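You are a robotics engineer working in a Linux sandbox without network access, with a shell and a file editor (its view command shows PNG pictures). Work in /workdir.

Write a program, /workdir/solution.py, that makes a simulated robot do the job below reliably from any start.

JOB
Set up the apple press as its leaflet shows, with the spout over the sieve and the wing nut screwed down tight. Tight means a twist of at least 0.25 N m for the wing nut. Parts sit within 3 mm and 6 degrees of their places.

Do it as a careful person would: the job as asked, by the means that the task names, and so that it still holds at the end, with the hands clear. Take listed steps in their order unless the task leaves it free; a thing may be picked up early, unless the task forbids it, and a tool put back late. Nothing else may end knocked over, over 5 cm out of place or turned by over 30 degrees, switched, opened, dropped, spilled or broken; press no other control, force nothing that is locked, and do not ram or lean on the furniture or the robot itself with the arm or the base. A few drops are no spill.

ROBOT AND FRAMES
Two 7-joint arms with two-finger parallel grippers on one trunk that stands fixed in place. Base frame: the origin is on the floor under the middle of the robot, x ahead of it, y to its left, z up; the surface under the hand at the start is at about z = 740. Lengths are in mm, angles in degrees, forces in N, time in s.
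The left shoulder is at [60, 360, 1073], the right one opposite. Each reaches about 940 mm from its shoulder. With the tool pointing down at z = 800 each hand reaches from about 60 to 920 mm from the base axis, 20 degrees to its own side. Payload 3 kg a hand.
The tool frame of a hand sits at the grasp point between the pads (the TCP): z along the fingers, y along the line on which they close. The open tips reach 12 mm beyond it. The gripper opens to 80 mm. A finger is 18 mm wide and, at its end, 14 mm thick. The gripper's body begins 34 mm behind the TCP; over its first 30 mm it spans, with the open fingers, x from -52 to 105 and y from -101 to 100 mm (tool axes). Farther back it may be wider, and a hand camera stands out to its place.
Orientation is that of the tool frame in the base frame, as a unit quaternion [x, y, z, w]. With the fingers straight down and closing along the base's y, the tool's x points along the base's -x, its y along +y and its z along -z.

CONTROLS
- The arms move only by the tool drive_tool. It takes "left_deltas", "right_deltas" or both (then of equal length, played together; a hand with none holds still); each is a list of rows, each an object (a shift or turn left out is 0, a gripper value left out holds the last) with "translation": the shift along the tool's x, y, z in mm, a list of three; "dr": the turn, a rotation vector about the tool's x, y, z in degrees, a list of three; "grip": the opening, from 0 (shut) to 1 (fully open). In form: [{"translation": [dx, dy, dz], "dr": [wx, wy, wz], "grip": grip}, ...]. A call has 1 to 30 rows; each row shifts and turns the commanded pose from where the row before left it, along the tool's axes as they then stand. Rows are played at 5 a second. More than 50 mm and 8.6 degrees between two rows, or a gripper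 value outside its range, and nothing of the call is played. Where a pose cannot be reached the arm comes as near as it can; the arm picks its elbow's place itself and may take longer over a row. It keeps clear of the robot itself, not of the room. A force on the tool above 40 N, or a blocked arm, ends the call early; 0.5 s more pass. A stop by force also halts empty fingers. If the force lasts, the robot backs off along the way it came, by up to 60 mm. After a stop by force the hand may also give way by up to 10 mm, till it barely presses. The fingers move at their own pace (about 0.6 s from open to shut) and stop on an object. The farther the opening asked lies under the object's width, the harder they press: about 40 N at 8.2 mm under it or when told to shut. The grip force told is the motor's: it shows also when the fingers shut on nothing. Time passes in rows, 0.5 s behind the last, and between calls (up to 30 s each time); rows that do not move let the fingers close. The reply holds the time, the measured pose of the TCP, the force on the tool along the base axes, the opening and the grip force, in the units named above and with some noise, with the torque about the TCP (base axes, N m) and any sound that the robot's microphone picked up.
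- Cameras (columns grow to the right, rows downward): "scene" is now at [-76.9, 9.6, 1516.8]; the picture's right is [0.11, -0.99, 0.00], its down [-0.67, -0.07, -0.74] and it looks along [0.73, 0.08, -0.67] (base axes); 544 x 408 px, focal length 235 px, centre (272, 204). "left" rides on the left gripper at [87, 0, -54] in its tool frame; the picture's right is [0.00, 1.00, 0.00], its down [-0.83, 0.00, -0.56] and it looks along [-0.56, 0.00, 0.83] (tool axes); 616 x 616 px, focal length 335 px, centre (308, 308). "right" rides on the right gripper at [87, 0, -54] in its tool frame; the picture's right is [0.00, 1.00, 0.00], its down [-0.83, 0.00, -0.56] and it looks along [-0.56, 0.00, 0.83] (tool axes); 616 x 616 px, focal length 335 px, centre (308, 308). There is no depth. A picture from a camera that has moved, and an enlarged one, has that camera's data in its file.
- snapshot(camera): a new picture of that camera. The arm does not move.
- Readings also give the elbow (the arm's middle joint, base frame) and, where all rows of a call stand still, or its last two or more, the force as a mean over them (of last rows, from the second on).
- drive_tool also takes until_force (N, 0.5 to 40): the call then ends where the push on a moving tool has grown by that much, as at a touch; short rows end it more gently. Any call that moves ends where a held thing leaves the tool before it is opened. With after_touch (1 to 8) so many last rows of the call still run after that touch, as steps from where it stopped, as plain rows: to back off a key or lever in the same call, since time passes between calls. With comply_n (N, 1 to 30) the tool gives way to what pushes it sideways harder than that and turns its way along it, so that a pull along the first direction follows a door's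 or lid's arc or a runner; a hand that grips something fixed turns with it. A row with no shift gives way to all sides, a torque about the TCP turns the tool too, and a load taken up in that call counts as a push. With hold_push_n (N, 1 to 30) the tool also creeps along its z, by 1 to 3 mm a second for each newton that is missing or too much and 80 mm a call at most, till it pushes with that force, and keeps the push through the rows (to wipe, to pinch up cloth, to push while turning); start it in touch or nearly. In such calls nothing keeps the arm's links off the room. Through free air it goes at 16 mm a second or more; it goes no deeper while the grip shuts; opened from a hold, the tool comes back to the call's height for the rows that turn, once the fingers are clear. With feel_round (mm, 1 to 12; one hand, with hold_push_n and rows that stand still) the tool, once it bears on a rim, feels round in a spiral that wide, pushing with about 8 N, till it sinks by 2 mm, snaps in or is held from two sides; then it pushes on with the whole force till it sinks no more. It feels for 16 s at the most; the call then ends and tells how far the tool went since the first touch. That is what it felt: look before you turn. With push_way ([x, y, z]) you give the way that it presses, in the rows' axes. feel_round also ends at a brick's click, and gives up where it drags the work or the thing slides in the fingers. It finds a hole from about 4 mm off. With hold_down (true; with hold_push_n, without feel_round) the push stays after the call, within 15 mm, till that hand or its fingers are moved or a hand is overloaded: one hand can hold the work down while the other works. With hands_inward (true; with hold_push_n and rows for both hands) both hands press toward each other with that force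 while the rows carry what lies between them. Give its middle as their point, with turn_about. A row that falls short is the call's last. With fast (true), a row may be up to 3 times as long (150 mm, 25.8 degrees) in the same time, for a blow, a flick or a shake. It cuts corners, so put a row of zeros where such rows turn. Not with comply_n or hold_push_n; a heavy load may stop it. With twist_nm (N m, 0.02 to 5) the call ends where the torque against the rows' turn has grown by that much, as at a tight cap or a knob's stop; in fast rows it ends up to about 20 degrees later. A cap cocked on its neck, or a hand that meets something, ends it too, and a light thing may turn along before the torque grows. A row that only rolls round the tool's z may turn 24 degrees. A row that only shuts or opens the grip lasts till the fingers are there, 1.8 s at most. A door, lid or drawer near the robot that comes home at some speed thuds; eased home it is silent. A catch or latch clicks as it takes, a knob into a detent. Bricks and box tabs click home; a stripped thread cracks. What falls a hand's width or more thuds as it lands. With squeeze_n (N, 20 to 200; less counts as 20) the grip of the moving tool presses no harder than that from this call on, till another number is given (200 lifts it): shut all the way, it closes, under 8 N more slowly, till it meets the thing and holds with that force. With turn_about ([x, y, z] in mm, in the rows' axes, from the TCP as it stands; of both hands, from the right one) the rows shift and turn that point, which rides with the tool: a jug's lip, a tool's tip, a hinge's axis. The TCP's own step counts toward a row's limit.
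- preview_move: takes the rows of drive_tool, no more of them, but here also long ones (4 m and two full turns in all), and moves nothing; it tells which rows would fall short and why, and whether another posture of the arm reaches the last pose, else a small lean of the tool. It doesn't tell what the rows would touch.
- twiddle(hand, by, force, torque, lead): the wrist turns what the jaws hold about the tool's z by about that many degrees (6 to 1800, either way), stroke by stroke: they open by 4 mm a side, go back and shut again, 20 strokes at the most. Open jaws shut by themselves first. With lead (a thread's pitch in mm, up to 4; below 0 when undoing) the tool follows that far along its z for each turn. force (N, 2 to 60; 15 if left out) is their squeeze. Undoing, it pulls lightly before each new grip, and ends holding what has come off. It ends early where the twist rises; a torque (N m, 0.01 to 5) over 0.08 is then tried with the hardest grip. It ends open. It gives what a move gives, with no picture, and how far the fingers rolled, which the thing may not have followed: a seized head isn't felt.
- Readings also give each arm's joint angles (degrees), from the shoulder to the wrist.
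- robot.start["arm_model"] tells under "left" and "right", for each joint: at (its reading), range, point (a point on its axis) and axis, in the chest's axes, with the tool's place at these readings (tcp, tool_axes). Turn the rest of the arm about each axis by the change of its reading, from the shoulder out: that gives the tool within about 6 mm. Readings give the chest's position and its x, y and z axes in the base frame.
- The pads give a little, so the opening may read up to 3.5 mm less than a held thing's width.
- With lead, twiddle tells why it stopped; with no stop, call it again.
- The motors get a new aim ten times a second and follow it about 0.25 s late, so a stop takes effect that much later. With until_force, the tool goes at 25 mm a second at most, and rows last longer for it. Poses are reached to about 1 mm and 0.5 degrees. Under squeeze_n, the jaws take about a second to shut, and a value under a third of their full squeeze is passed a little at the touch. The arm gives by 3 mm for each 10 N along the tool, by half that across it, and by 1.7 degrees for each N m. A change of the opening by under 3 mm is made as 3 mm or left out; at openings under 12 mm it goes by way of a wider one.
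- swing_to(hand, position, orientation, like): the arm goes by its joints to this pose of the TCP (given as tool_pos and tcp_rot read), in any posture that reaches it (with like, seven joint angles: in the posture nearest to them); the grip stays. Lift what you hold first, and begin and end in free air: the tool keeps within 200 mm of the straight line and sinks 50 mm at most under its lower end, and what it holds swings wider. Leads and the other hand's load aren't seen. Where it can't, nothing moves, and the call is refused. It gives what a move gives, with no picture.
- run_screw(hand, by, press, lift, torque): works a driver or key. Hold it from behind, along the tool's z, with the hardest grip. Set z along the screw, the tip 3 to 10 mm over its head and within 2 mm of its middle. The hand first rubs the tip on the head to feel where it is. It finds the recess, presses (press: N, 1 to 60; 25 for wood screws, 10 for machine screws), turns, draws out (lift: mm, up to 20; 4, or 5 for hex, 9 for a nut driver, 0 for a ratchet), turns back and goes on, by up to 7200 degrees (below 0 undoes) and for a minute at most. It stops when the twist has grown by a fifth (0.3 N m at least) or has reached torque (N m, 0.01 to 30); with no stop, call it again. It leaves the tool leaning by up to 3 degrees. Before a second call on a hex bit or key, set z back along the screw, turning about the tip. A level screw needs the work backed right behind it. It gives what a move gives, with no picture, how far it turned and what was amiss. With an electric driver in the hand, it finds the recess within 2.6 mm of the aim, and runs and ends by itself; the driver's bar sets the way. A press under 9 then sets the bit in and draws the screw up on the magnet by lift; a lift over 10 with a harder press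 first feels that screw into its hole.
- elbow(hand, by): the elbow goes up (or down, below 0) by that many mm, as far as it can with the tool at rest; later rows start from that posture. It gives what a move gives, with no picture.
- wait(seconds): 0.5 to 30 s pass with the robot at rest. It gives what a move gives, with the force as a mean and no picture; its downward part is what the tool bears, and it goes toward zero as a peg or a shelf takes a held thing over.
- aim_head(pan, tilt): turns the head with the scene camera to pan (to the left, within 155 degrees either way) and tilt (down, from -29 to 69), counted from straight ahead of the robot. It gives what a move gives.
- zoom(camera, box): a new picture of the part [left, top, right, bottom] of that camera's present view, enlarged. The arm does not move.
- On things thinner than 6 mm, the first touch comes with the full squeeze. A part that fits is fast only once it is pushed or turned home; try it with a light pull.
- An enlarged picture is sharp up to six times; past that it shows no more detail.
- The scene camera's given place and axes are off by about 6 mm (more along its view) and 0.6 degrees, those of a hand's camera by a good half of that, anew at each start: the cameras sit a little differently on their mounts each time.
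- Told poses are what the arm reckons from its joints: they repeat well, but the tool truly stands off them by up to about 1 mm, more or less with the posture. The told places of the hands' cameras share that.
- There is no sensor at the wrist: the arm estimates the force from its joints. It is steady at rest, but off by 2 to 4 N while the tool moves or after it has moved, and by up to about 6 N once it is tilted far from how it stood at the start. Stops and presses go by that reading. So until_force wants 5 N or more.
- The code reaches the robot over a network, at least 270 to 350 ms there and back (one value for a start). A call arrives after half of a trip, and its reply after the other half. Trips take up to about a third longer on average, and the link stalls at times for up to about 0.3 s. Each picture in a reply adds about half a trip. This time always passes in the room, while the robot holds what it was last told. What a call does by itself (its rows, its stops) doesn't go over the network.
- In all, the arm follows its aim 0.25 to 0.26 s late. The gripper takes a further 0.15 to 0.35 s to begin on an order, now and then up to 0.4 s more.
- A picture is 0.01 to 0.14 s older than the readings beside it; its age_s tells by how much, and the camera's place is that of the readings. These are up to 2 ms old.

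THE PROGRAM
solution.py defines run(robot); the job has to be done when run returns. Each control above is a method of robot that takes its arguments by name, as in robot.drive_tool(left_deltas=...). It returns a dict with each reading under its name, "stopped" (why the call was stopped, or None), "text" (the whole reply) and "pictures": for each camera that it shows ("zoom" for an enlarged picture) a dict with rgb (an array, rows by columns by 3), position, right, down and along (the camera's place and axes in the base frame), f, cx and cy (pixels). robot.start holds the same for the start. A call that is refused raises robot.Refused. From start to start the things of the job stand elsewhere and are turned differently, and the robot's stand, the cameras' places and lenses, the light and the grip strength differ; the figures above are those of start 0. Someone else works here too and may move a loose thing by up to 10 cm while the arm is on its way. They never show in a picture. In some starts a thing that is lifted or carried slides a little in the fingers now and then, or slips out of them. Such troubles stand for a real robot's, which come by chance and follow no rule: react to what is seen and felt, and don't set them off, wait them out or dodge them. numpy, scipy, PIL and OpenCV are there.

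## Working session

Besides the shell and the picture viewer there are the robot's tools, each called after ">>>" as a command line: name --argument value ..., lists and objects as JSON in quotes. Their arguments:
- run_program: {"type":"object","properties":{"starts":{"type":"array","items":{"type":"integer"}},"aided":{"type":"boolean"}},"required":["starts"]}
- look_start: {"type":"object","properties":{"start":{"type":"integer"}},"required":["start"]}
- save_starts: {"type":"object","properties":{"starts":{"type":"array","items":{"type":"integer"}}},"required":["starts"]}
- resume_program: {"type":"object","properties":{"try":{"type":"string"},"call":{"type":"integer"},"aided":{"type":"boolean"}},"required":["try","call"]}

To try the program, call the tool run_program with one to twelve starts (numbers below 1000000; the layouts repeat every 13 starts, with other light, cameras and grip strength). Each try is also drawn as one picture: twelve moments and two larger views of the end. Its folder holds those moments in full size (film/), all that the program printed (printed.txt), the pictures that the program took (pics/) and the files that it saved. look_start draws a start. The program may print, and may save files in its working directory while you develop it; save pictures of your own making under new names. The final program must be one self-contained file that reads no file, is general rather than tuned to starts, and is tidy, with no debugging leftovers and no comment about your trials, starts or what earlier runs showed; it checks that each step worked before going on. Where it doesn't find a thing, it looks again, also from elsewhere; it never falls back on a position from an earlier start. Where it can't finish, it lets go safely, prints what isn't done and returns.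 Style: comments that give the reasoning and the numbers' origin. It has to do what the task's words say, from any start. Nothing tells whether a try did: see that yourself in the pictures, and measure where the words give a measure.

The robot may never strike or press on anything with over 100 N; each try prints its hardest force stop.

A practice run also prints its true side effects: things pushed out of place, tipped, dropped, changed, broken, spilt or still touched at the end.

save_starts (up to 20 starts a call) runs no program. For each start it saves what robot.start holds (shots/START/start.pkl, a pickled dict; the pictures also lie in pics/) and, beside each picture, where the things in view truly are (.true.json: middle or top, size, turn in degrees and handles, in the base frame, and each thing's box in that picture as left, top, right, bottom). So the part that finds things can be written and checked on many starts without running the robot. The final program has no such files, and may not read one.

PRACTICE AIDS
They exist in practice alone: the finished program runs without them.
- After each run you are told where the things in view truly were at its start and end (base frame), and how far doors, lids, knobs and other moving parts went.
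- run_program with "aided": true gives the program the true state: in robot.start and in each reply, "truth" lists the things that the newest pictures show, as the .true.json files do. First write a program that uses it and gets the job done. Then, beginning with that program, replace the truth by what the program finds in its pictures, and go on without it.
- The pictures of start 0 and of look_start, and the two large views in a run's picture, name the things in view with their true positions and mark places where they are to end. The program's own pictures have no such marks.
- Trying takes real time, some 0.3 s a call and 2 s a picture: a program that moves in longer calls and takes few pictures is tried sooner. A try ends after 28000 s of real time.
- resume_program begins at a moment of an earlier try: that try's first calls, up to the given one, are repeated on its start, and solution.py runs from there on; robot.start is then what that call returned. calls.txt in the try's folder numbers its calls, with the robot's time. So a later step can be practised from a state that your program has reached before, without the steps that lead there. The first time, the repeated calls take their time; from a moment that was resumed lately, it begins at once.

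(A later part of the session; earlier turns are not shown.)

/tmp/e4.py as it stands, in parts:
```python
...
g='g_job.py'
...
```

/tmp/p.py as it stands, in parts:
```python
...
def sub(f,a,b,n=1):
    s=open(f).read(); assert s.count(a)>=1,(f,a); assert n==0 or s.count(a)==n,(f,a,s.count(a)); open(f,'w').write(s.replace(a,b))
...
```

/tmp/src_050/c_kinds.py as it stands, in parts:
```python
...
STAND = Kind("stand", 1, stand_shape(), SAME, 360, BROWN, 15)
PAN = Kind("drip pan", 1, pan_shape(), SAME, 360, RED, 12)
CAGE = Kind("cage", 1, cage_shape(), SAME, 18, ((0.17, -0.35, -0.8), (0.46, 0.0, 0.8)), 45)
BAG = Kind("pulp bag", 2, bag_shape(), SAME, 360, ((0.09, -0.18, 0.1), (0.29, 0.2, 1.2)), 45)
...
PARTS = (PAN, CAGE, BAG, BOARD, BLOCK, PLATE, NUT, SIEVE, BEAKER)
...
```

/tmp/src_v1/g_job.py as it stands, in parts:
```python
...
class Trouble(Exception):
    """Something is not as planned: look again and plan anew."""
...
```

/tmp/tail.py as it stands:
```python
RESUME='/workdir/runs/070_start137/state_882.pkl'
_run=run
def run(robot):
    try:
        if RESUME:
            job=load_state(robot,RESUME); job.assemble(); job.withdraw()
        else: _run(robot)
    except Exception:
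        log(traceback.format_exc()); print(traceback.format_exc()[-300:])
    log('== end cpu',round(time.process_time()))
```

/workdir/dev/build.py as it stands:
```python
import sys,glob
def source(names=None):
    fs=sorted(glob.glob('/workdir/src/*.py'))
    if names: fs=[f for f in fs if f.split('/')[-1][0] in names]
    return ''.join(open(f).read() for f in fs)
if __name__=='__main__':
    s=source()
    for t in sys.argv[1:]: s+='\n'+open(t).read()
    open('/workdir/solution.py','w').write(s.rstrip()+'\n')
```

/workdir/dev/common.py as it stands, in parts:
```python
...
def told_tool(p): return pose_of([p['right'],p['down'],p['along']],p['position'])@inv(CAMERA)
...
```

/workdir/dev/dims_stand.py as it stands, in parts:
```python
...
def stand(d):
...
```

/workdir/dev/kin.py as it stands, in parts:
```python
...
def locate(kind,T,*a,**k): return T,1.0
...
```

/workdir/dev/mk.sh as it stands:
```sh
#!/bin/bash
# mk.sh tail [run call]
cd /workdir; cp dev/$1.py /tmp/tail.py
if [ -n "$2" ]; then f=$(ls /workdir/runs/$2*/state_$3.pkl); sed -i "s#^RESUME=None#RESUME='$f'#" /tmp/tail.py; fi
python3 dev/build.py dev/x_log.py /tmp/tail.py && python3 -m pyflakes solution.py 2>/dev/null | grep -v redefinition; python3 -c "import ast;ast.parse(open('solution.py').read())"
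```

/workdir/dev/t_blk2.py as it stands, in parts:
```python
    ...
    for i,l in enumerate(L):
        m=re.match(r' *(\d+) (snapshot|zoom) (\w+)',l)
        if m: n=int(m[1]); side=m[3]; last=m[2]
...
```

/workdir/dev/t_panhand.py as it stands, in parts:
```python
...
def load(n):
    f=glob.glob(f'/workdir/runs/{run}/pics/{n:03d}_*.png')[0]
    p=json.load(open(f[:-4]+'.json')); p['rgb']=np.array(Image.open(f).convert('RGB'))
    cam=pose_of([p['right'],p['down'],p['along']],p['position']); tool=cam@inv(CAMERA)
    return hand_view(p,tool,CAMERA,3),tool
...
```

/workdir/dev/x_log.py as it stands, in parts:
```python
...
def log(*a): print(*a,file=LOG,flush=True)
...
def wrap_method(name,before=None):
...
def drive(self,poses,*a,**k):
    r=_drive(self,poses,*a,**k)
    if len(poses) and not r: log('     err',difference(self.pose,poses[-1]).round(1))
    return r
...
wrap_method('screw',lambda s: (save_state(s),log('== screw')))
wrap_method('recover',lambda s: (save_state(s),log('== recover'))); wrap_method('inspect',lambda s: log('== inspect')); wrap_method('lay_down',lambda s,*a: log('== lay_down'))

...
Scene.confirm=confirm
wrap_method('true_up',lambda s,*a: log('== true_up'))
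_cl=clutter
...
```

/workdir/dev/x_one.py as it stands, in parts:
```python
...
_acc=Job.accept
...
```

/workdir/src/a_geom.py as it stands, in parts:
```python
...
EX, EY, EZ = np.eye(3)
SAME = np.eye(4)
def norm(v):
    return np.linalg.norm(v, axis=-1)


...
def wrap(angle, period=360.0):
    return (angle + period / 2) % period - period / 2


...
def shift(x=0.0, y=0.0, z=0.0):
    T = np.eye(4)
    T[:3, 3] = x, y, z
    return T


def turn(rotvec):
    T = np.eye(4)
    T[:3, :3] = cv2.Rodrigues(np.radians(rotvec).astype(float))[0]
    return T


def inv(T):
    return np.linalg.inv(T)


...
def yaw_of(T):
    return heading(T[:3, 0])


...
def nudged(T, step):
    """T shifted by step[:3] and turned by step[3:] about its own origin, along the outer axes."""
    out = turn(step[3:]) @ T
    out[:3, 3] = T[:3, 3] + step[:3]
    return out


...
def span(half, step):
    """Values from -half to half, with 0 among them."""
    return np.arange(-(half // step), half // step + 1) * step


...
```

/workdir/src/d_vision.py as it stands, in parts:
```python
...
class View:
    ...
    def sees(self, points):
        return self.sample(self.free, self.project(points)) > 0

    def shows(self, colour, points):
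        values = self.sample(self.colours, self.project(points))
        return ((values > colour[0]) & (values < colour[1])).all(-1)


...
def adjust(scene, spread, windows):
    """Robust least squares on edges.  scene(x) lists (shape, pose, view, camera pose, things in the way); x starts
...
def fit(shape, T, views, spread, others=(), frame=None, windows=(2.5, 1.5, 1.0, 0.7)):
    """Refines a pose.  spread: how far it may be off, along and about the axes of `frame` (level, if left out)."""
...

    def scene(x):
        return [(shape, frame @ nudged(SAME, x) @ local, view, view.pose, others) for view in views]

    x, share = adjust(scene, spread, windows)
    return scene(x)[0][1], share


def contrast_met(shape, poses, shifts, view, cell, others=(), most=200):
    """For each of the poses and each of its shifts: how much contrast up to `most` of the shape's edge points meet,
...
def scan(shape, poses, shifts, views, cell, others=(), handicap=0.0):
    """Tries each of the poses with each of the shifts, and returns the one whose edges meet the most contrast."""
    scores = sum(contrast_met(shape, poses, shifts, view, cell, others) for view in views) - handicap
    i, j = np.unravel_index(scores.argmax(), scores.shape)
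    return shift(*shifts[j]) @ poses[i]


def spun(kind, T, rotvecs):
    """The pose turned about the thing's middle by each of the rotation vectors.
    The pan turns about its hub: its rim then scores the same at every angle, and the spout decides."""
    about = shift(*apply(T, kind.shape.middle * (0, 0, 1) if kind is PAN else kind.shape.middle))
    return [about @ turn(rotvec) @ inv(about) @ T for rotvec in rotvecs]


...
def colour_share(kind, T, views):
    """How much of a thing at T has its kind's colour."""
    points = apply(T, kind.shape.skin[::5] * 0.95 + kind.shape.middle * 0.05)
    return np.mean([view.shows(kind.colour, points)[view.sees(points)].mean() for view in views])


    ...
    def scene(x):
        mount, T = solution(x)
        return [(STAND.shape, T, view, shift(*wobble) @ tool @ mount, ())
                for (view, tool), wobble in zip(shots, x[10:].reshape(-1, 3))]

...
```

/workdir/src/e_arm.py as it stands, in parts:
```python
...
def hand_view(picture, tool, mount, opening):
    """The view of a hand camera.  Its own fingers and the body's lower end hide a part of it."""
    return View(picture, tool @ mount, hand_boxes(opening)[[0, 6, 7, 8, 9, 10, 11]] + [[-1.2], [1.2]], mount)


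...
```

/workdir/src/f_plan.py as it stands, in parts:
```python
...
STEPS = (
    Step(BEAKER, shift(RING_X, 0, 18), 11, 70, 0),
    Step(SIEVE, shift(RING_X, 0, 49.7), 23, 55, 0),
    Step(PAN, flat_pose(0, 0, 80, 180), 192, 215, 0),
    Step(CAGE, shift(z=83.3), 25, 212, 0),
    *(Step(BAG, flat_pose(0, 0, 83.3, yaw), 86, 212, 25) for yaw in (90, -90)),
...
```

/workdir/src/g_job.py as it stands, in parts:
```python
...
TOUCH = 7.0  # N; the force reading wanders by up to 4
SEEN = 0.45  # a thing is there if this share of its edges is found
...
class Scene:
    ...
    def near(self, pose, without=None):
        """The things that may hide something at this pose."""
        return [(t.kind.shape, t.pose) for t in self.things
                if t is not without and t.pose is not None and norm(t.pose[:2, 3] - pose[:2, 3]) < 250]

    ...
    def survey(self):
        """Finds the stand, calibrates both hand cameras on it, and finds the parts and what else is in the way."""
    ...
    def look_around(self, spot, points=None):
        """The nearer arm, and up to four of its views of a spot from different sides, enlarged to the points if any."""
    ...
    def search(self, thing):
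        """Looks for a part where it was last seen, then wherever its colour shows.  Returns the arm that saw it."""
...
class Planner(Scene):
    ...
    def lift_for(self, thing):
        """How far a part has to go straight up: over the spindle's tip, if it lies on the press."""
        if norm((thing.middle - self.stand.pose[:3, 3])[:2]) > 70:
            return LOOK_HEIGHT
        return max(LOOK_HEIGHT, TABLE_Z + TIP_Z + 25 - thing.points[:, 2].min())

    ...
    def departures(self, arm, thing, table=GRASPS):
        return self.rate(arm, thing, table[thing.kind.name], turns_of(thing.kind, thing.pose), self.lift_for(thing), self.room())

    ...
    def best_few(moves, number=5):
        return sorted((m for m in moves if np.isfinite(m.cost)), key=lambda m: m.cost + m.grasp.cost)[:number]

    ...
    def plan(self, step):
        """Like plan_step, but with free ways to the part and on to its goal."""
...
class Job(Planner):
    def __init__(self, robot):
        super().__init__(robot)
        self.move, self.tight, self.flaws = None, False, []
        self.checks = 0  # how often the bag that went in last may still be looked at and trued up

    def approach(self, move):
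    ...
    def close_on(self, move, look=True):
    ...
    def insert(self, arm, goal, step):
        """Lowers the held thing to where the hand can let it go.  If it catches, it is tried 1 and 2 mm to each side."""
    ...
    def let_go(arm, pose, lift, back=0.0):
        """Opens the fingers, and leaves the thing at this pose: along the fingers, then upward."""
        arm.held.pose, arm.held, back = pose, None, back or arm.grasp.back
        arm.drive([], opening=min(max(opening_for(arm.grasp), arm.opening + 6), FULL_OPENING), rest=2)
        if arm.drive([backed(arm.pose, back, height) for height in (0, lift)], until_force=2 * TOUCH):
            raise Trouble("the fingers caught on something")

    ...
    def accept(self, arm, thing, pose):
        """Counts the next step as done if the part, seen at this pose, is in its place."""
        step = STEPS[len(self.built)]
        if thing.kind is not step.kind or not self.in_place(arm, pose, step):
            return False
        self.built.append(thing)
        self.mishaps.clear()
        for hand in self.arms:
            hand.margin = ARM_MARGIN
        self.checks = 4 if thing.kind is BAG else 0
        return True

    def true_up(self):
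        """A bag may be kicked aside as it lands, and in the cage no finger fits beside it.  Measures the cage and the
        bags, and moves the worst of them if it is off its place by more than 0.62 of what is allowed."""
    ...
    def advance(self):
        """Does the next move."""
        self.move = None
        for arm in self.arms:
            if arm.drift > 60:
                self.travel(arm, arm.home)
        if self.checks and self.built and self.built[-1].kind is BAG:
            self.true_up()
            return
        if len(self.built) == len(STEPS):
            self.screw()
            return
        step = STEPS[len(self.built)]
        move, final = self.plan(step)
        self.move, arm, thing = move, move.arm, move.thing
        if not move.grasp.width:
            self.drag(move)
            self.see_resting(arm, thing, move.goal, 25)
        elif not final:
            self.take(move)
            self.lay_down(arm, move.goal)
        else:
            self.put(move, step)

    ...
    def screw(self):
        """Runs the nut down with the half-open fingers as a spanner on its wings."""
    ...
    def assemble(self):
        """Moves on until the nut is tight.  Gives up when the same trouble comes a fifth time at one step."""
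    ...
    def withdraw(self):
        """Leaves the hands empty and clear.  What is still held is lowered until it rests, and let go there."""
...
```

```bash
cd /workdir && cat > dev/t_tries.py <<'E'
import glob,re,sys,collections
tal=collections.defaultdict(collections.Counter); big=[]
for f in sorted(glob.glob('/workdir/runs/0[5-7]*/log.txt')):
    L=open(f).read().split('\n'); name=None; on=False
    for l in L:
        m=re.match(r'== take (.*) (left|right) g(\d+)',l)
        if m: name=m[1]; g=m[2][0]+m[3]
        if l.startswith('== put'): on=True; n=0; continue
        if on and re.search(r'snapshot',l): n+=1
        if on and (l.startswith('==') or 'TROUBLE' in l or 'verdict' in l or l.startswith('STATE')):
            on=False; tal[name][n-1]+=1
            if n>3: big.append((f.split('/')[3],name,g,n-1,l[:60]))
for k,v in tal.items(): print(k,sorted(v.items()))
for b in big: print(*b)
E
python3 dev/t_tries.py; bash dev/mk.sh x_run
```

```text
beaker [(0, 1), (1, 59), (2, 23), (3, 3)]
sieve [(-1, 1), (1, 61), (2, 22), (3, 2)]
drip pan [(-1, 1), (0, 1), (1, 55), (2, 25), (3, 6), (4, 1)]
cage [(1, 63), (2, 23), (5, 1), (12, 1), (13, 1)]
pulp bag [(0, 2), (1, 123), (2, 48)]
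half-moon board [(-1, 4), (0, 1), (1, 115), (2, 45)]
block [(-1, 4), (0, 2), (1, 233), (2, 88), (12, 1)]
pressure plate [(-1, 3), (1, 58), (2, 22)]
wing nut [(1, 49), (2, 24), (3, 2), (4, 1), (5, 1), (6, 1), (8, 1), (12, 1)]
050_start62 wing nut l16 3    verdict wing nut True [ 0.2 -0.6 -0. ] 150.4 0.6
050_start64 sieve l0 3    verdict sieve True [-0.3  0.6  0.6] -0.0 0.6
050_start65 wing nut l21 4    verdict wing nut True [-0.3  0.4 -0.2] -15.3 0.2
050_start68 wing nut l9 3    verdict wing nut True [-1.5 -0.9 -0.1] 149.7 0.8
057_start72 cage r2 13 TROUBLE put a cage would not go in
057_start77 sieve l0 3    verdict sieve True [1.1 1.5 0.2] -0.0 0.2
057_start77 drip pan l27 4    verdict drip pan True [-0.2  0.5  0.1] 0.1 0.7
060_start100 wing nut l1 12 TROUBLE insert a wing nut would not go in
060_start103 beaker r1 3    verdict beaker True [-0.3 -0.5 -0.1] -0.0 0.2
060_start103 drip pan l27 3    verdict drip pan True [0.2 0.2 0.6] -0.5 0.2
060_start98 cage r2 12 TROUBLE insert a cage would not go in
062_start113 drip pan l70 3    verdict drip pan True [-0.4 -0.2  0.6] 0.0 0.6
062_start114 beaker l4 3    verdict beaker True [-0.6  0.1 -0.7] 0.0 0.3
062_start114 cage r2 5    verdict cage True [-0.3 -1.   0.4] -0.2 0.3
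065_start119 wing nut l9 5    verdict wing nut True [1.  0.  0.3] -44.5 0.7
065_start120 drip pan l26 3    verdict drip pan True [ 0.3 -0.5 -0.1] -0.5 0.3
065_start124 block l3 12 TROUBLE insert a block would not go in
065_start129 drip pan l27 3    verdict drip pan True [-0.6  0.6  0.2] 0.2 0.3
069_start133 drip pan l26 3    verdict drip pan True [-0.7  0.9  0.3] -0.7 0.5
070_start139 wing nut l1 6    verdict wing nut True [ 0.4 -0.5  0.1] 133.8 0.2
070_start142 beaker r1 3    verdict beaker True [-0.2 -0.8  0.1] -0.0 0.2
070_start144 wing nut l1 8    verdict wing nut True [-0.  -0.6 -0.2] 135.4 0.2
070_start147 drip pan l70 3    verdict drip pan True [-0.4  0.1  0.4] -0.1 0.4
```

>>> run_program --starts '[1019]' --aided true

```text
start 1019: the program ran to its end; ended at 1712 s after 682 calls; force stops 0; side effects: none; picture: runs/073_start1019/film.png
truly, at the start (base frame, mm): press stand middle [648.0, 49.0, 873.0], turned -105.0 degrees; juice beaker middle [560.0, 249.0, 765.0], turned -120.0 degrees; juice sieve middle [596.0, 530.0, 753.0], turned -169.0 degrees; drip pan middle [752.0, 266.0, 751.0], turned -90.0 degrees; slatted cage middle [879.0, -17.0, 780.0], turned 169.0 degrees; apple pulp bag middle [575.0, 361.0, 776.0], turned -117.0 degrees; half-moon board middle [903.0, -246.0, 756.0], turned -54.0 degrees; apple pulp bag middle [738.0, 452.0, 776.0], turned -29.0 degrees; half-moon board middle [751.0, -228.0, 756.0], turned 83.0 degrees; pressing block middle [652.0, -145.0, 750.0], turned -23.0 degrees; pressing block middle [624.0, -291.0, 750.0], turned 16.0 degrees; pressing block middle [543.0, -160.0, 750.0], turned 20.0 degrees; pressing block middle [833.0, -385.0, 750.0], turned -114.0 degrees; pressure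 plate middle [611.0, -405.0, 750.0], turned -39.0 degrees; wing nut middle [880.0, 437.0, 755.0], turned 64.0 degrees
truly, at the end (base frame, mm): press stand middle [648.0, 49.0, 873.0], turned -105.0 degrees; juice beaker middle [578.0, 69.0, 783.0], turned -120.0 degrees; juice sieve middle [578.0, 70.0, 803.0], turned 161.0 degrees; drip pan middle [666.0, 45.0, 831.0], turned -105.0 degrees; slatted cage middle [678.0, 41.0, 863.0], turned 111.0 degrees; apple pulp bag middle [651.0, 50.0, 859.0], turned 75.0 degrees; half-moon board middle [704.0, 35.0, 911.0], turned -105.0 degrees; apple pulp bag middle [702.0, 35.0, 859.0], turned -105.0 degrees; half-moon board middle [650.0, 47.0, 911.0], turned 75.0 degrees; pressing block middle [672.0, 18.0, 937.0], turned 165.0 degrees; pressing block middle [684.0, 63.0, 937.0], turned 165.0 degrees; pressing block middle [700.0, 37.0, 957.0], turned 75.0 degrees; pressing block middle [656.0, 48.0, 957.0], turned -105.0 degrees; pressure plate middle [677.0, 40.0, 977.0], turned -9.0 degrees; wing nut middle [677.0, 41.0, 1007.0], turned 88.0 degrees
Looking again: a block slipped out of the fingers.
Looking again: a block slipped out of the fingers.
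Looking again: a wing nut slipped out of the fingers.
The press is set up and the nut is tight.
```

```bash
cd /workdir; grep -n "calib" runs/073_start1019/log.txt; a=$(grep -n "== take drip" runs/073_start1019/log.txt | head -1 | cut -d: -f1); b=$(grep -n "verdict drip" runs/073_start1019/log.txt | head -1 | cut -d: -f1); sed -n "${a},${b}p" runs/073_start1019/log.txt | cut -c1-200
```

```text
50:calib [ 0.36  0.26 -3.83 -0.25 -0.03 -0.15] [677.23  41.73 740.04] -15.158218026874074 0.8942111209296486
70:calib [ 2.86  1.46  1.53  0.14 -0.07 -0.11] [677.27  42.17 740.01] -15.131061195596457 0.9052052158301529
== take drip pan left g18 cost=2.9 from [762.92 267.42 739.95] yaw -179 to [677.27  42.17 820.01] yaw 165 cpu=20
  83 t=208 drive l n=17 {'until_force': 21.0} p=[787.0, 196.1, 849.7] F=[-2.7, -0.4, -1.4] M=[-0.11, -0.07, -0.06] o=15.5 g=0.0 q7=-80.8 q=[2.8, 44.0, 11.9]  
     err [-0.6 -0.2 -1.1  0.1  0.2 -0.2]
  84 snapshot left 
     fit pan share=0.86 d=[-0.27  0.59 -0.01 -0.    0.   -0.02] at=[762.65 266.52 739.94] yaw=-179.4 tilt=0.0
  85 t=213 drive l n=3 {'until_force': 7.0} p=[788.2, 194.8, 765.1] F=[-2.4, -2.4, -2.4] M=[0.14, -0.28, 0.08] o=15.5 g=0.0 q7=-71.1 q=[4.7, 54.6, 9.4]  
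     err [ 0.9 -0.5  0.3 -0.4 -0.3 -0.1]
  86 t=214 drive l n=1 {'until_force': 7.0} p=[787.5, 194.9, 760.7] F=[-0.9, -0.2, -4.8] M=[-0.16, -0.4, -0.08] o=15.5 g=0.1 q7=-70.7 q=[5.2, 55.1, 9.2]  
     err [ 0.2 -0.4 -0.1  0.1 -0.2  0.4]
  87 t=216 drive l n=1  p=[787.6, 194.9, 760.8] F=[-1.5, -1.3, -4.3] M=[-0.18, -0.52, 0.0] o=4.0 g=42.2 q7=-71.4 q=[4.8, 55.1, 9.5]  
  88 snapshot left 
     fit pan share=0.74 d=[-0.19  1.15 -0.18  0.16  0.01 -0.15] at=[762.78 265.37 740.09] yaw=-179.3 tilt=0.1
     fit pan share=0.85 d=[ 0.96  0.52 -0.8   0.89  0.05  0.75] at=[762.83 266.07 739.19] yaw=-179.6 tilt=1.2
  89 t=220 drive l n=1 {'until_force': 14.0} p=[787.8, 195.0, 790.9] F=[-1.5, -0.1, -4.9] M=[-0.27, -0.47, -0.28] o=4.0 g=42.2 q7=-74.1 q=[4.2, 51.2, 10.3]  
     err [ 0.2  0.1  0.1  0.3  0.  -0. ]
  90 t=226 drive l n=23  p=[680.4, -32.6, 1055.2] F=[-0.9, -0.5, -5.5] M=[-0.07, -0.01, 0.0] o=4.0 g=42.6 q7=-99.6 q=[8.4, 25.3, 31.2]  
     err [-1.4 -0.2 -0.7  0.   0.1 -0.4]
  91 snapshot left 
     fit pan share=0.83 d=[-0.2   0.12  0.51 -0.38  0.04 -0.15] at=[ 676.77   42.04 1034.17] yaw=164.3 tilt=0.2
  92 snapshot left 
     fit stand share=0.88 d=[-0.21 -0.21  0.    0.03  0.01 -0.02] at=[677.06  41.96 740.01] yaw=-15.2 tilt=0.0
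  93 t=230 drive l n=3 {'until_force': 7.0} p=[681.2, -32.0, 1032.8] F=[-2.0, -0.2, -2.8] M=[-0.24, 0.01, 0.14] o=4.0 g=42.1 q7=-96.7 q=[9.5, 26.9, 29.8]  
     err [-0.6  0.4 -0.1 -0.  -0.  -0.1]
== put [677.27  42.17 820.01] 164.9
  94 snapshot left 
     fit pan share=0.83 d=[ 0.02 -0.03 -0.05  0.08  0.15 -0.01] at=[ 676.77   42.62 1011.76] yaw=164.9 tilt=0.2
  95 t=231 drive l n=2  p=[682.4, -31.9, 1033.0] F=[-2.4, 0.5, -3.8] M=[-0.34, -0.02, 0.0] o=4.0 g=41.7 q7=-96.9 q=[9.4, 27.1, 29.8]  
     err [ 0.6  0.5  0.1  0.  -0.2 -0. ]
  96 t=240 drive l n=5 {'until_force': 7.0} p=[681.1, -32.9, 840.6] F=[0.4, -1.3, 1.4] M=[-0.17, 0.13, 0.32] o=3.8 g=41.6 q7=-75.5 q=[17.7, 44.9, 19.0]  
     err [-0.7 -0.5  2.2  0.3 -0.3  0.2]
  97 t=242 drive l n=2  p=[681.0, -32.9, 840.7] F=[-1.2, 0.0, -2.5] M=[-0.14, 0.03, 0.03] o=14.8 g=0.1 q7=-75.7 q=[17.6, 44.8, 19.0]  
  98 t=251 drive l n=6 {'until_force': 14.0} p=[681.9, -32.1, 1053.5] F=[-2.1, 0.2, -3.8] M=[-0.09, -0.24, -0.26] o=14.8 g=0.0 q7=-99.8 q=[10.8, 25.2, 28.6]  
     err [ 0.9  0.8 -2.2 -0.   0.  -0. ]
  99 snapshot left 
     fit pan share=0.78 d=[-0.1  -0.41  0.22 -0.2  -0.11  0.14] at=[677.17  41.76 820.24] yaw=165.0 tilt=0.2
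     fit pan share=0.78 d=[-0.11 -0.37  0.   -0.   -0.    0.13] at=[677.16  41.8  820.02] yaw=165.0 tilt=0.0
     fit pan share=0.77 d=[ 0.   -0.06  0.24 -0.18 -0.07  0.  ] at=[677.16  41.75 820.26] yaw=165.0 tilt=0.2
   verdict drip pan True [0.  0.4 0.2] 0.1 0.2
```

```bash
cd /workdir && cat dev/common.py; ls dev; ls runs/073_start1019/fits | grep pan | head -20; ls runs/073_start1019/pics | grep png | sed -n 15,40p | tr '\n' ' '
```

```text
import sys; sys.path.insert(0,'/workdir/dev')
from build import source
exec(compile(source(),'src','exec'))
import pickle,glob,json,time
from PIL import Image
np.set_printoptions(precision=2,suppress=True,linewidth=170)
def tile(L,out='/tmp/m.png',cols=3,size=None):
    if size: L=[cv2.resize(np.ascontiguousarray(i),(size,size*i.shape[0]//i.shape[1]),interpolation=cv2.INTER_AREA) for i in L]
    cols=min(cols,len(L)); h=max(i.shape[0] for i in L); w=max(i.shape[1] for i in L)
    W=np.zeros((h*((len(L)+cols-1)//cols),w*cols,3),np.uint8)
    for k,i in enumerate(L): W[h*(k//cols):h*(k//cols)+i.shape[0],w*(k%cols):w*(k%cols)+i.shape[1]]=i
    Image.fromarray(W).save(out)
def toolpose(r,h): return pose_of(Rotation.from_quat(r[h+'_tcp_rot']).as_matrix().T,r[h+'_tool_pos'])
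NAMES={'press stand':'stand','juice beaker':'beaker','juice sieve':'sieve','drip pan':'pan','slatted cage':'cage','apple pulp bag':'bag','half-moon board':'board','pressing block':'block','pressure plate':'plate','wing nut':'nut'}
def true_poses(truth):
    out=[]
    for t in truth:
        n=NAMES.get(t['name']); 
        if not n: continue
        x,y,_=t['centre']; yaw=t['yaw']; z=t['foot_top_z'][0]
        T={'stand':flat_pose(x,y,z,yaw+90)@shift(30),'pan':flat_pose(x,y,z,yaw-90)@shift(-10.5),'bag':flat_pose(x,y,z,yaw)@shift(0,-27),'board':flat_pose(x,y,z,yaw)@shift(0,-27.3),
           'nut':flat_pose(x,y,z+15,yaw-180)@turn(-90*EX)@shift(0,0,-20)}.get(n,flat_pose(x,y,z,yaw))
        out.append((n,T))
    return out
SURVEYS=sorted(glob.glob('/workdir/runs/01[12]_start*/survey.pkl'))
def draw(view,things,rgb,scale=1):
    im=cv2.resize(np.ascontiguousarray(rgb),None,fx=scale,fy=scale,interpolation=cv2.INTER_CUBIC)
    for sh,T in things:
        P,n,w,d=outline(sh,T,view,[t for t in things if t[1] is not T])
        for p,ww in zip((view.project(P)+.5)*scale-.5,w): cv2.circle(im,tuple((p*16).astype(int)),14,(0,255,255) if ww>0.41 else (255,0,255),-1,cv2.LINE_AA,4)
    return im[::-1,::-1]
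def told_tool(p): return pose_of([p['right'],p['down'],p['along']],p['position'])@inv(CAMERA)
KINDS=dict(stand=STAND,pan=PAN,cage=CAGE,bag=BAG,board=BOARD,block=BLOCK,plate=PLATE,nut=NUT,sieve=SIEVE,beaker=BEAKER)
def perr(kind,T,tp):
    d=min((difference(T,X) for n,X in tp if KINDS[n] is kind),key=lambda d:norm(d[:3])); 
    return np.r_[d[:2],wrap(d[5],kind.period) if kind.period else 0]
bagcal.py
build.py
cal.pkl
common.py
crop.py
dims_fing.py
dims_parts.py
dims_stand.py
dims_stand2.py
dry.py
edges.py
endcheck.py
endchk.py
fit0.py
keep
kin.py
kinfall.py
kinwedge.py
lg.py
lib0.py
mk.sh
mont.py
off.py
p.py
pv.py
showfind.py
slides.py
t.py
t_bag.py
t_bagstat.py
t_bagstat2.py
t_blk.py
t_blk2.py
t_clutter.py
t_det.py
t_end.py
t_end2.py
t_far.py
t_find.py
t_grip.py
t_loc.py
t_nut.py
t_panhand.py
t_panyaw.py
t_plan.py
t_sag.py
t_scr.py
t_st.py
t_stand.py
t_still.py
t_tries.py
t_tru.py
t_twist.py
t_wide.py
t_zig.py
trace.py
why.py
x_drop.py
x_log.py
x_nut.py
x_one.py
x_run.py
x_stand.py
x_survey.py
x_t.py
0084_pan.jpg
0084_pan.pkl
0088_pan.jpg
0088_pan.pkl
0088_panb.jpg
0088_panb.pkl
0091_pan.jpg
0091_pan.pkl
0094_pan.jpg
0094_pan.pkl
0099_pan.jpg
0099_pan.pkl
0099_panb.jpg
0099_panb.pkl
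040_zoom.png 048_zoom.png 052_zoom.png 056_zoom.png 059_zoom.png 066_left.png 071_left.png 075_left.png 076_left.png 078_left.png 084_left.png 088_left.png 093_left.png 097_left.png 098_left.png 100_left.png 106_left.png 109_left.png 113_left.png 117_left.png 118_left.png 120_left.png 126_left.png 131_right.png 136_right.png 139_right.png 
```

```bash
cd /workdir && cat dev/t_bagstat.py | head -30; cat dev/off.py | head -40
```

```text
from common import *
import re
rows=[]
for run in sorted(glob.glob('/workdir/runs/0[345]*')):
    try: L=open(run+'/log.txt').read().split('\n')
    except: continue
    n=0; cur=None
    def truth(n):
        try: return [t for t in pickle.load(open(f'{run}/fits/{n:04d}_truth.pkl','rb')) if 'bag' in t['name']]
        except: return []
    for l in L:
        m=re.match(r' *(\d+) ',l)
        if m: n=int(m[1])
        if l.startswith('== take') or l.startswith('== recover'):
            cur=None
            m=re.match(r'== take pulp bag (\w+) g(\d+) cost=(\S+)',l)
            if m: cur=dict(run=run[14:],g=int(m[2]),f=[]); rows.append(cur)
        if cur is not None and l.startswith('     fit bag'):
            at=np.array(re.search(r'at=\[(.*?)\]',l)[1].split(),float); yaw=float(re.search(r'yaw=(\S+)',l)[1]); sh=float(re.search(r'share=(\S+)',l)[1])
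            T=truth(n)
            if T:
                t=min(T,key=lambda t:norm(np.array(t['centre'])-apply(flat_pose(*at,yaw),(0,27,36))))
                if cur['f'] and cur['f'][-1][0]==n: cur['f'].pop()
                cur['f'].append((n,sh,round(wrap(yaw-t['yaw'])),t.get('tilt')))
        if cur is not None and 'verdict pulp' in l and 'v' not in cur: cur['v']=l.split('bag')[1]
rows=[r for r in rows if 'v' in r and r['run']>'037']
for r in rows:
    g=ALL_GRASPS[BAG.name][r['g']]
    odd=any(abs(f[2])>1 or f[1]<.8 or (f[3] or 0)>2 for f in r['f']) or 'v' in r and abs(float(r['v'].split()[-2]))>2
    r['key']=(round(g.pose[0,3]),round(float(np.degrees(np.arcsin(g.pose[2,0])))))
exec(open('/workdir/dev/common.py').read())
import os
os.makedirs('/tmp/off',exist_ok=True); os.chdir('/tmp/off')
exec(open('/workdir/dev/x_log.py').read())
class Fake: start={}
def offline(run,n):
    return load_state(Fake(),glob.glob(f'/workdir/runs/{run}*/state_{n}.pkl')[0])
```

```bash
cd /workdir && cat > dev/t_panchk.py <<'E'
from common import *
import re,os
ALLK={k.name:k for k in (STAND,)+PARTS}
cases=[]
for run in sorted(glob.glob('/workdir/runs/0[5-7]*')):
    if not os.path.exists(run+'/log.txt'): continue
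    L=open(run+'/log.txt').read().split('\n')
    if not any(l.startswith('calib') for l in L): continue
    pics=sorted((f for f in glob.glob(run+'/pics/*.png') if not os.path.basename(f).startswith('000')),key=lambda f:int(os.path.basename(f).split('_')[0]))
    k=-1; put=False
    for l in L:
        m=re.match(r' *(\d+) (snapshot|zoom)',l)
        if m: k+=1; n=int(m[1])
        if l.startswith('=='): put=l.startswith('== put')
        if 'verdict drip' in l and put:
            try: d=pickle.load(open(f'{run}/fits/{n:04d}_pan.pkl','rb'))
            except: break
            p=json.load(open(pics[k][:-4]+'.json')); p['rgb']=np.array(Image.open(pics[k]).convert('RGB'))
            if norm(np.array(p['position'])-d['pose'][:3,3])>8: print('mismatch',run); break
            tool=told_tool(p); v=hand_view(p,tool,inv(tool)@d['pose'],15)
            cases.append((run[14:],v,d['X'],[(ALLK[a].shape,T) for a,T in d['others']])); break
print(len(cases))
def f(T,views,others): return fit(PAN.shape,T,views,(2,2,0.7,1,1,3),others)
bad=0
for name,v,X,others in cases:
    out=[]
    for a in (-10,-6,-3,0,3,6,10):
        T=X@turn(a*EZ); e=f(T,[v],others); b=f(locate(PAN,T,[v],14,12,others)[0],[v],others)
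        out.append((wrap(yaw_of(e[0])-yaw_of(X)),wrap(yaw_of(b[0])-yaw_of(X)),b[1]-e[1]))
    out=np.array(out); old=np.where(out[:,2]>.05,out[:,1],out[:,0]); new=np.where(out[:,2]>0,out[:,1],out[:,0])
    print(name,'old %.1f'%abs(old).max(),'best %.1f'%abs(out[:,1]).max(),'max %.1f'%abs(new).max(),out[:,2],flush=True)
E
cd dev && OMP_NUM_THREADS=1 python3 t_panchk.py > /tmp/panchk.txt; head -40 /tmp/panchk.txt; awk 'NR>1{o+=($3>1.5); b+=($5>1.5); m+=($7>1.5)} END{print NR-1,o,b,m}' /tmp/panchk.txt
```

```text
mismatch /workdir/runs/050_start69
mismatch /workdir/runs/057_start74
mismatch /workdir/runs/058_start90
mismatch /workdir/runs/060_start100
mismatch /workdir/runs/060_start96
mismatch /workdir/runs/068_start118
mismatch /workdir/runs/069_start130
mismatch /workdir/runs/070_start136
mismatch /workdir/runs/070_start140
78
050_start60 old 0.1 best 0.1 max 0.1 [0.21 0.18 0.14 0.01 0.17 0.2  0.22]
050_start61 old 0.0 best 0.0 max 0.0 [ 0.19  0.16  0.11 -0.01  0.15  0.18  0.23]
050_start62 old 6.4 best 2.4 max 2.4 [ 0.13  0.13  0.08 -0.01  0.01  0.05  0.15]
050_start63 old 0.0 best 0.0 max 0.0 [ 0.13  0.12  0.13 -0.01  0.08  0.12  0.19]
050_start64 old 0.1 best 0.1 max 0.1 [ 0.2   0.15  0.14 -0.01  0.15  0.17  0.23]
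050_start65 old 0.1 best 0.1 max 0.1 [ 0.18  0.12  0.14 -0.02  0.12  0.18  0.16]
050_start66 old 0.1 best 0.1 max 0.1 [ 0.24  0.15  0.21 -0.01  0.17  0.17  0.14]
050_start67 old 6.9 best 7.5 max 6.9 [ 0.15  0.11  0.06  0.    0.09 -0.02  0.13]
050_start68 old 10.1 best 8.1 max 8.1 [0.17 0.16 0.14 0.01 0.08 0.11 0.02]
057_start70 old 6.0 best 1.5 max 1.5 [0.15 0.04 0.09 0.01 0.03 0.1  0.08]
057_start71 old 0.0 best 0.0 max 0.0 [0.15 0.11 0.12 0.   0.11 0.12 0.17]
057_start72 old 9.5 best 7.0 max 7.0 [0.02 0.04 0.06 0.01 0.07 0.07 0.06]
057_start73 old 0.0 best 0.0 max 0.0 [0.2  0.2  0.1  0.   0.13 0.16 0.24]
057_start75 old 11.0 best 6.5 max 6.5 [ 0.15  0.09 -0.01 -0.01  0.08  0.01  0.02]
057_start76 old 0.1 best 0.1 max 0.1 [ 0.21  0.2   0.17 -0.01  0.18  0.21  0.24]
057_start77 old 2.1 best 2.1 max 2.1 [0.23 0.15 0.12 0.   0.06 0.21 0.26]
057_start78 old 0.0 best 0.0 max 0.0 [0.2  0.18 0.14 0.03 0.17 0.22 0.21]
057_start79 old 9.9 best 5.5 max 5.5 [ 0.17  0.12  0.16 -0.01  0.11  0.11  0.04]
057_start80 old 9.8 best 7.6 max 7.6 [ 0.03  0.1  -0.04  0.01  0.01  0.09  0.09]
057_start81 old 9.7 best 6.8 max 9.7 [ 0.15  0.1   0.09 -0.01  0.09  0.11 -0.01]
058_start82 old 2.9 best 1.7 max 1.7 [0.18 0.09 0.03 0.01 0.04 0.14 0.18]
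058_start83 old 2.2 best 1.7 max 1.7 [0.23 0.1  0.01 0.01 0.09 0.14 0.14]
058_start84 old 0.0 best 0.0 max 0.0 [0.19 0.15 0.15 0.   0.1  0.15 0.21]
058_start85 old 8.1 best 16.4 max 16.4 [0.05 0.09 0.   0.05 0.12 0.13 0.15]
058_start86 old 2.1 best 1.8 max 2.1 [ 0.16  0.15 -0.04  0.    0.08  0.14  0.09]
058_start87 old 9.2 best 8.3 max 8.3 [ 0.02  0.02 -0.03 -0.01  0.08  0.09  0.12]
058_start88 old 10.2 best 7.0 max 7.0 [ 0.04  0.13 -0.02 -0.12  0.01 -0.01  0.01]
058_start89 old 0.0 best 0.0 max 0.0 [0.12 0.11 0.13 0.01 0.15 0.15 0.2 ]
058_start91 old 0.0 best 0.0 max 0.0 [0.2  0.15 0.11 0.01 0.13 0.18 0.25]
058_start92 old 2.5 best 2.5 max 2.5 [ 0.24  0.17  0.17 -0.    0.1   0.05  0.08]
87 44 41 41
```

```bash
cd /workdir && cat > dev/t_panchk2.py <<'E'
from common import *
import re,os
ALLK={k.name:k for k in (STAND,)+PARTS}
single=[]; multi=[]
for run in sorted(glob.glob('/workdir/runs/0[5-7]*')):
    if not os.path.exists(run+'/log.txt'): continue
    L=open(run+'/log.txt').read().split('\n')
    if not any(l.startswith('calib') for l in L): continue
    pics=sorted((f for f in glob.glob(run+'/pics/*.png') if not os.path.basename(f).startswith('000')),key=lambda f:int(os.path.basename(f).split('_')[0]))
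    def load(k):
        p=json.load(open(pics[k][:-4]+'.json')); p['rgb']=np.array(Image.open(pics[k]).convert('RGB')); return p
    k=-1; put=False; X=None; mode=None; zs=[]; done=0
    for l in L:
        m=re.match(r' *(\d+) (snapshot|zoom) (\w+)',l)
        if m:
            k+=1; n=int(m[1])
            if mode and m[2]=='zoom': zs.append((k,m[3]))
        if l.startswith('STATE'): st=int(l.split()[1])
        if l.startswith('==') or l.startswith('STATE'):
            if mode and len(zs)>1 and X is not None and done<2:
                S=pickle.load(open(f'{run}/state_{mode}.pkl','rb')); mount,off,*_=S['arms'][zs[0][1]=='right']
                vs=[hand_view(p,shift(*off)@told_tool(p),mount,60) for p in (load(kk) for kk,_ in zs[:4])]
                things=[(ALLK[S['things'][i][0]].shape,S['things'][i][1]) for i in [0]+S['built'] if S['things'][i][0]!=PAN.name]
                if any(S['things'][i][0]==PAN.name for i in S['built']): multi.append((run[14:]+f':{len(S["built"])}',vs,X,things)); done+=1
            mode=st if l.startswith('== inspect') or l.startswith('== true_up') else None; zs=[]
            if l.startswith('=='): put=l.startswith('== put')
        if 'verdict drip' in l and put and X is None:
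            try: d=pickle.load(open(f'{run}/fits/{n:04d}_pan.pkl','rb'))
            except: break
            p=load(k)
            if norm(np.array(p['position'])-d['pose'][:3,3])>8: break
            tool=told_tool(p); v=hand_view(p,tool,inv(tool)@d['pose'],15); X=d['X']
            if sys.argv[1]=='s': single.append((run[14:],[v],X,[(ALLK[a].shape,T) for a,T in d['others']])); break
    cases=single+multi; single=[]; multi=[]
    for name,views,X,others in cases:
        out=[]
        for a in (-9.3,-4,0.7,6):
            f=lambda T: fit(PAN.shape,T,views,(2,2,0.7,1,1,3),others)
            pose=f(X@turn(a*EZ))[0]
            pose,share=f(scan(PAN.shape,spun(PAN,pose,np.outer(span(18,1.5),EZ)),np.zeros((1,3)),views,1.0,others))
            out.append(wrap(yaw_of(pose)-yaw_of(X)))
        print(name,len(views),'%.1f'%np.abs(out).max(),np.array(out),round(share,2),flush=True)
E
cd dev && (OMP_NUM_THREADS=1 timeout 550 python3 t_panchk2.py s > /tmp/pc_s.txt 2>&1 &) ; OMP_NUM_THREADS=1 timeout 550 python3 t_panchk2.py m > /tmp/pc_m.txt 2>&1; for f in s m; do wc -l < /tmp/pc_$f.txt; awk '$3>1.5' /tmp/pc_$f.txt; done
```

```text
78
057_start75 1 6.6 [ 0.   -6.59 -0.   -0.01] 0.71
058_start85 1 16.4 [-16.41 -16.43 -16.42  -9.51] 0.65
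058_start88 1 7.5 [-5.23  0.02 -7.47 -5.27] 0.65
060_start101 1 7.7 [ 0.01 -6.82  0.01 -7.71] 0.64
062_start108 1 6.9 [ 0.06  0.03  0.05 -6.94] 0.57
062_start111 1 6.8 [-0.04 -1.49 -0.04 -6.76] 0.64
070_start147 1 3.3 [3.28 3.3  3.29 3.29] 0.67
152
069_start133:4 4 7.5 [-7.45 -5.6  -7.26 -7.45] 0.31
070_start147:5 4 3.2 [3.25 3.24 3.24 3.25] 0.84
070_start147:5 4 3.2 [3.19 3.19 3.19 3.2 ] 0.83
```

```bash
cd /workdir/dev && cat > t_pantruth.py <<'E'
from common import *
for run in sorted(glob.glob('/workdir/runs/0[5-7]*')):
    seq=[]; st=None
    for f in sorted(glob.glob(run+'/fits/*_truth.pkl')):
        tr=pickle.load(open(f,'rb'))
        for t in tr:
            if 'stand' in t['name']: st=t
        for t in tr:
            if 'pan' in t['name'] and st and abs(t['centre'][2]-831)<2 and norm(np.array(t['centre'][:2])-st['centre'][:2])<40:
                d=round(wrap(t['yaw']-st['yaw']))
                if not seq or seq[-1][1]!=d: seq.append((int(f[-14:-10]),d))
    if seq and (max(abs(d) for _,d in seq)>1): print(run[14:],seq)
E
python3 t_pantruth.py; grep -n "verdict drip\|== take drip\|== take cage\|TROUBLE" ../runs/070_start147/log.txt | head
```

```text
058_start85 [(105, -9), (178, 0)]
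069_start133 [(264, 0), (362, -1), (366, 21)]
070_start147 [(173, 3)]
91:TROUBLE take the fingers did not close on a beaker as they should
263:== take drip pan left g70 cost=3.5 from [734.63 326.35 739.92] yaw 176 to [685.08  88.81 820.23] yaw 180 cpu=60
320:   verdict drip pan True [-0.4  0.1  0.4] -0.1 0.4
322:== take cage left g2 cost=1.6 from [742.68 -99.1  740.07] yaw 138 to [685.08  88.81 823.53] yaw 162 cpu=73
497:TROUBLE insert a pulp bag is wedged askew between the fingers, and would spring aside
597:   verdict drip pan True [-0.4  0.7 -0.5] 3.0 0.7
810:TROUBLE advance a block slipped out of the fingers
```

```bash
cd /workdir/src && cat > /tmp/e2.py <<'E'
import sys; sys.path.insert(0,'/workdir/dev')
from p import *
sub('d_vision.py','''    def scene(x):
        return [(shape, frame @ nudged(SAME, x) @ local, view, view.pose, others) for view in views]

    x, share = adjust(scene, spread, windows)
    return scene(x)[0][1], share
''','''    def moved(x):
        return frame @ nudged(SAME, x) @ local

    x, share = adjust(lambda x: [(shape, moved(x), view, view.pose, others) for view in views], spread, windows)
    return moved(x), share
''')
sub('d_vision.py','''    scores = sum(contrast_met(shape, poses, shifts, view, cell, others) for view in views) - handicap
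''','''    scores = np.zeros((len(poses), len(shifts))) - handicap
    for view in views:
        scores += contrast_met(shape, poses, shifts, view, cell, others)
''')
sub('d_vision.py','''    return np.mean([view.shows(kind.colour, points)[view.sees(points)].mean() for view in views])
''','''    shown = np.concatenate([view.shows(kind.colour, points)[view.sees(points)] for view in views])
    return shown.sum() / max(len(shown), 1)
''')
sub('g_job.py','''        self.checks = 0  # how often the bag that went in last may still be looked at and trued up
''','''        self.checks = 0  # how often the pan or bag that was placed last may still be looked at and trued up
''')
sub('g_job.py','''        self.checks = 4 if thing.kind is BAG else 0
        return True

    def true_up(self):
''','''        self.checks = 4 if thing.kind in (PAN, BAG) else 0
        return True

    def true_pan(self):
        """The pan may creep round between the pads, and from above a finger may hide its spout.  Measures it from
        several sides, and turns it by its rim if the spout is off by more than a third of what is allowed."""
        pan = self.built[-1]
        self.checks -= 1
        arm, views = self.look_around(pan.middle, pan.points)
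        place, others = arm.stand @ STEPS[len(self.built) - 1].place, self.near(pan.pose, pan)
        pose = scan(PAN.shape, spun(PAN, place, np.outer(span(21, 1.5), EZ)), np.zeros((1, 3)), views, 1.0, others)
        pose, share = fit(PAN.shape, pose, views, (2, 2, 0.7, 1, 1, 3), others)
        if share < SEEN:
            raise Trouble("the pan is not seen in its place")
        pan.pose, miss = pose, wrap(yaw_of(place) - yaw_of(pose))
        holds = self.best_few(m for hand in self.arms for m in self.departures(hand, pan)) if abs(miss) > 2 else []
        if holds and self.checks:
            self.move, hub = holds[0], shift(*pose[:3, 3])
            arm, twist = self.move.arm, hub @ turn(miss * EZ) @ inv(hub)
            self.close_on(self.move, look=False)
            arm.drive([twist @ arm.pose], spin=1.5, rest=2, until_force=2 * TOUCH)
            self.let_go(arm, twist @ pose, self.lift_for(pan))
        else:
            self.checks = 0
            if abs(miss) > 5:
                self.built.pop()  # it has to come off again

    def true_bags(self):
''')
sub('g_job.py','''        if self.checks and self.built and self.built[-1].kind is BAG:
            self.true_up()
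            return
        if len(self.built) == len(STEPS):
            self.screw()
            return
        step = STEPS[len(self.built)]
        move, final = self.plan(step)
''','''        unchecked = self.built[-1].kind if self.built and self.checks else None
        if unchecked is PAN:
            self.true_pan()
        elif unchecked is BAG:
            self.true_bags()
        elif len(self.built) == len(STEPS):
            self.screw()
        else:
            self.work_on(STEPS[len(self.built)])

    def work_on(self, step):
        """Puts the step's part in its place, or else shifts a part so that this can be done."""
        move, final = self.plan(step)
''')
E
python3 /tmp/e2.py && cd .. && sed -i 's/true_up/true_bags/g' dev/x_log.py dev/kin.py dev/x_one.py && grep -n "true_bags\|checks" dev/kin.py; cat >> dev/x_log.py <<'E'
wrap_method('true_pan',lambda s,*a: log('== true_pan'))
_tp0=Job.true_pan
def true_pan(self):
    pan=self.built[-1]; _tp0(self); log('!! pan after',round(wrap(yaw_of(pan.pose)-yaw_of(self.stand.pose)-180),1),'checks',self.checks)
Job.true_pan=true_pan
E
cat > dev/x_pan.py <<'E'
RESUME=None
import random
_put=Job.put; _acc=Job.accept
def put(self,move,step):
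    if step.kind is PAN and not hasattr(self,'off'):
        self.off=random.choice([-12,-8,-5,-3,3,5,8,12]); print('off',self.off); move=move._replace(goal=move.goal@turn(self.off*EZ))
    _put(self,move,step)
def accept(self,arm,thing,pose):
    if thing.kind is PAN and pose is not None and not hasattr(self,'lied'): self.lied=1; pose=thing.pose=arm.stand@STEPS[2].place
    return _acc(self,arm,thing,pose)
Job.put=put; Job.accept=accept
class Done(Exception): pass
_wo=Job.work_on
def work_on(self,step):
    if step.kind is CAGE: raise Done
    _wo(self,step)
Job.work_on=work_on
def run(robot):
    job=Job(robot)
    try: job.survey(); job.assemble()
    except Done: pass
    except Exception: print(traceback.format_exc()[-600:])
    job.withdraw()
E
bash dev/mk.sh x_pan; awk 'length>130' src/*.py
```

```text
22:    def measured(s,thing,views): return thing.pose if not s.checks or s.checks<4 or thing.kind is not BAG else thing.pose
24:    def true_bags(s): s.checks=0
```

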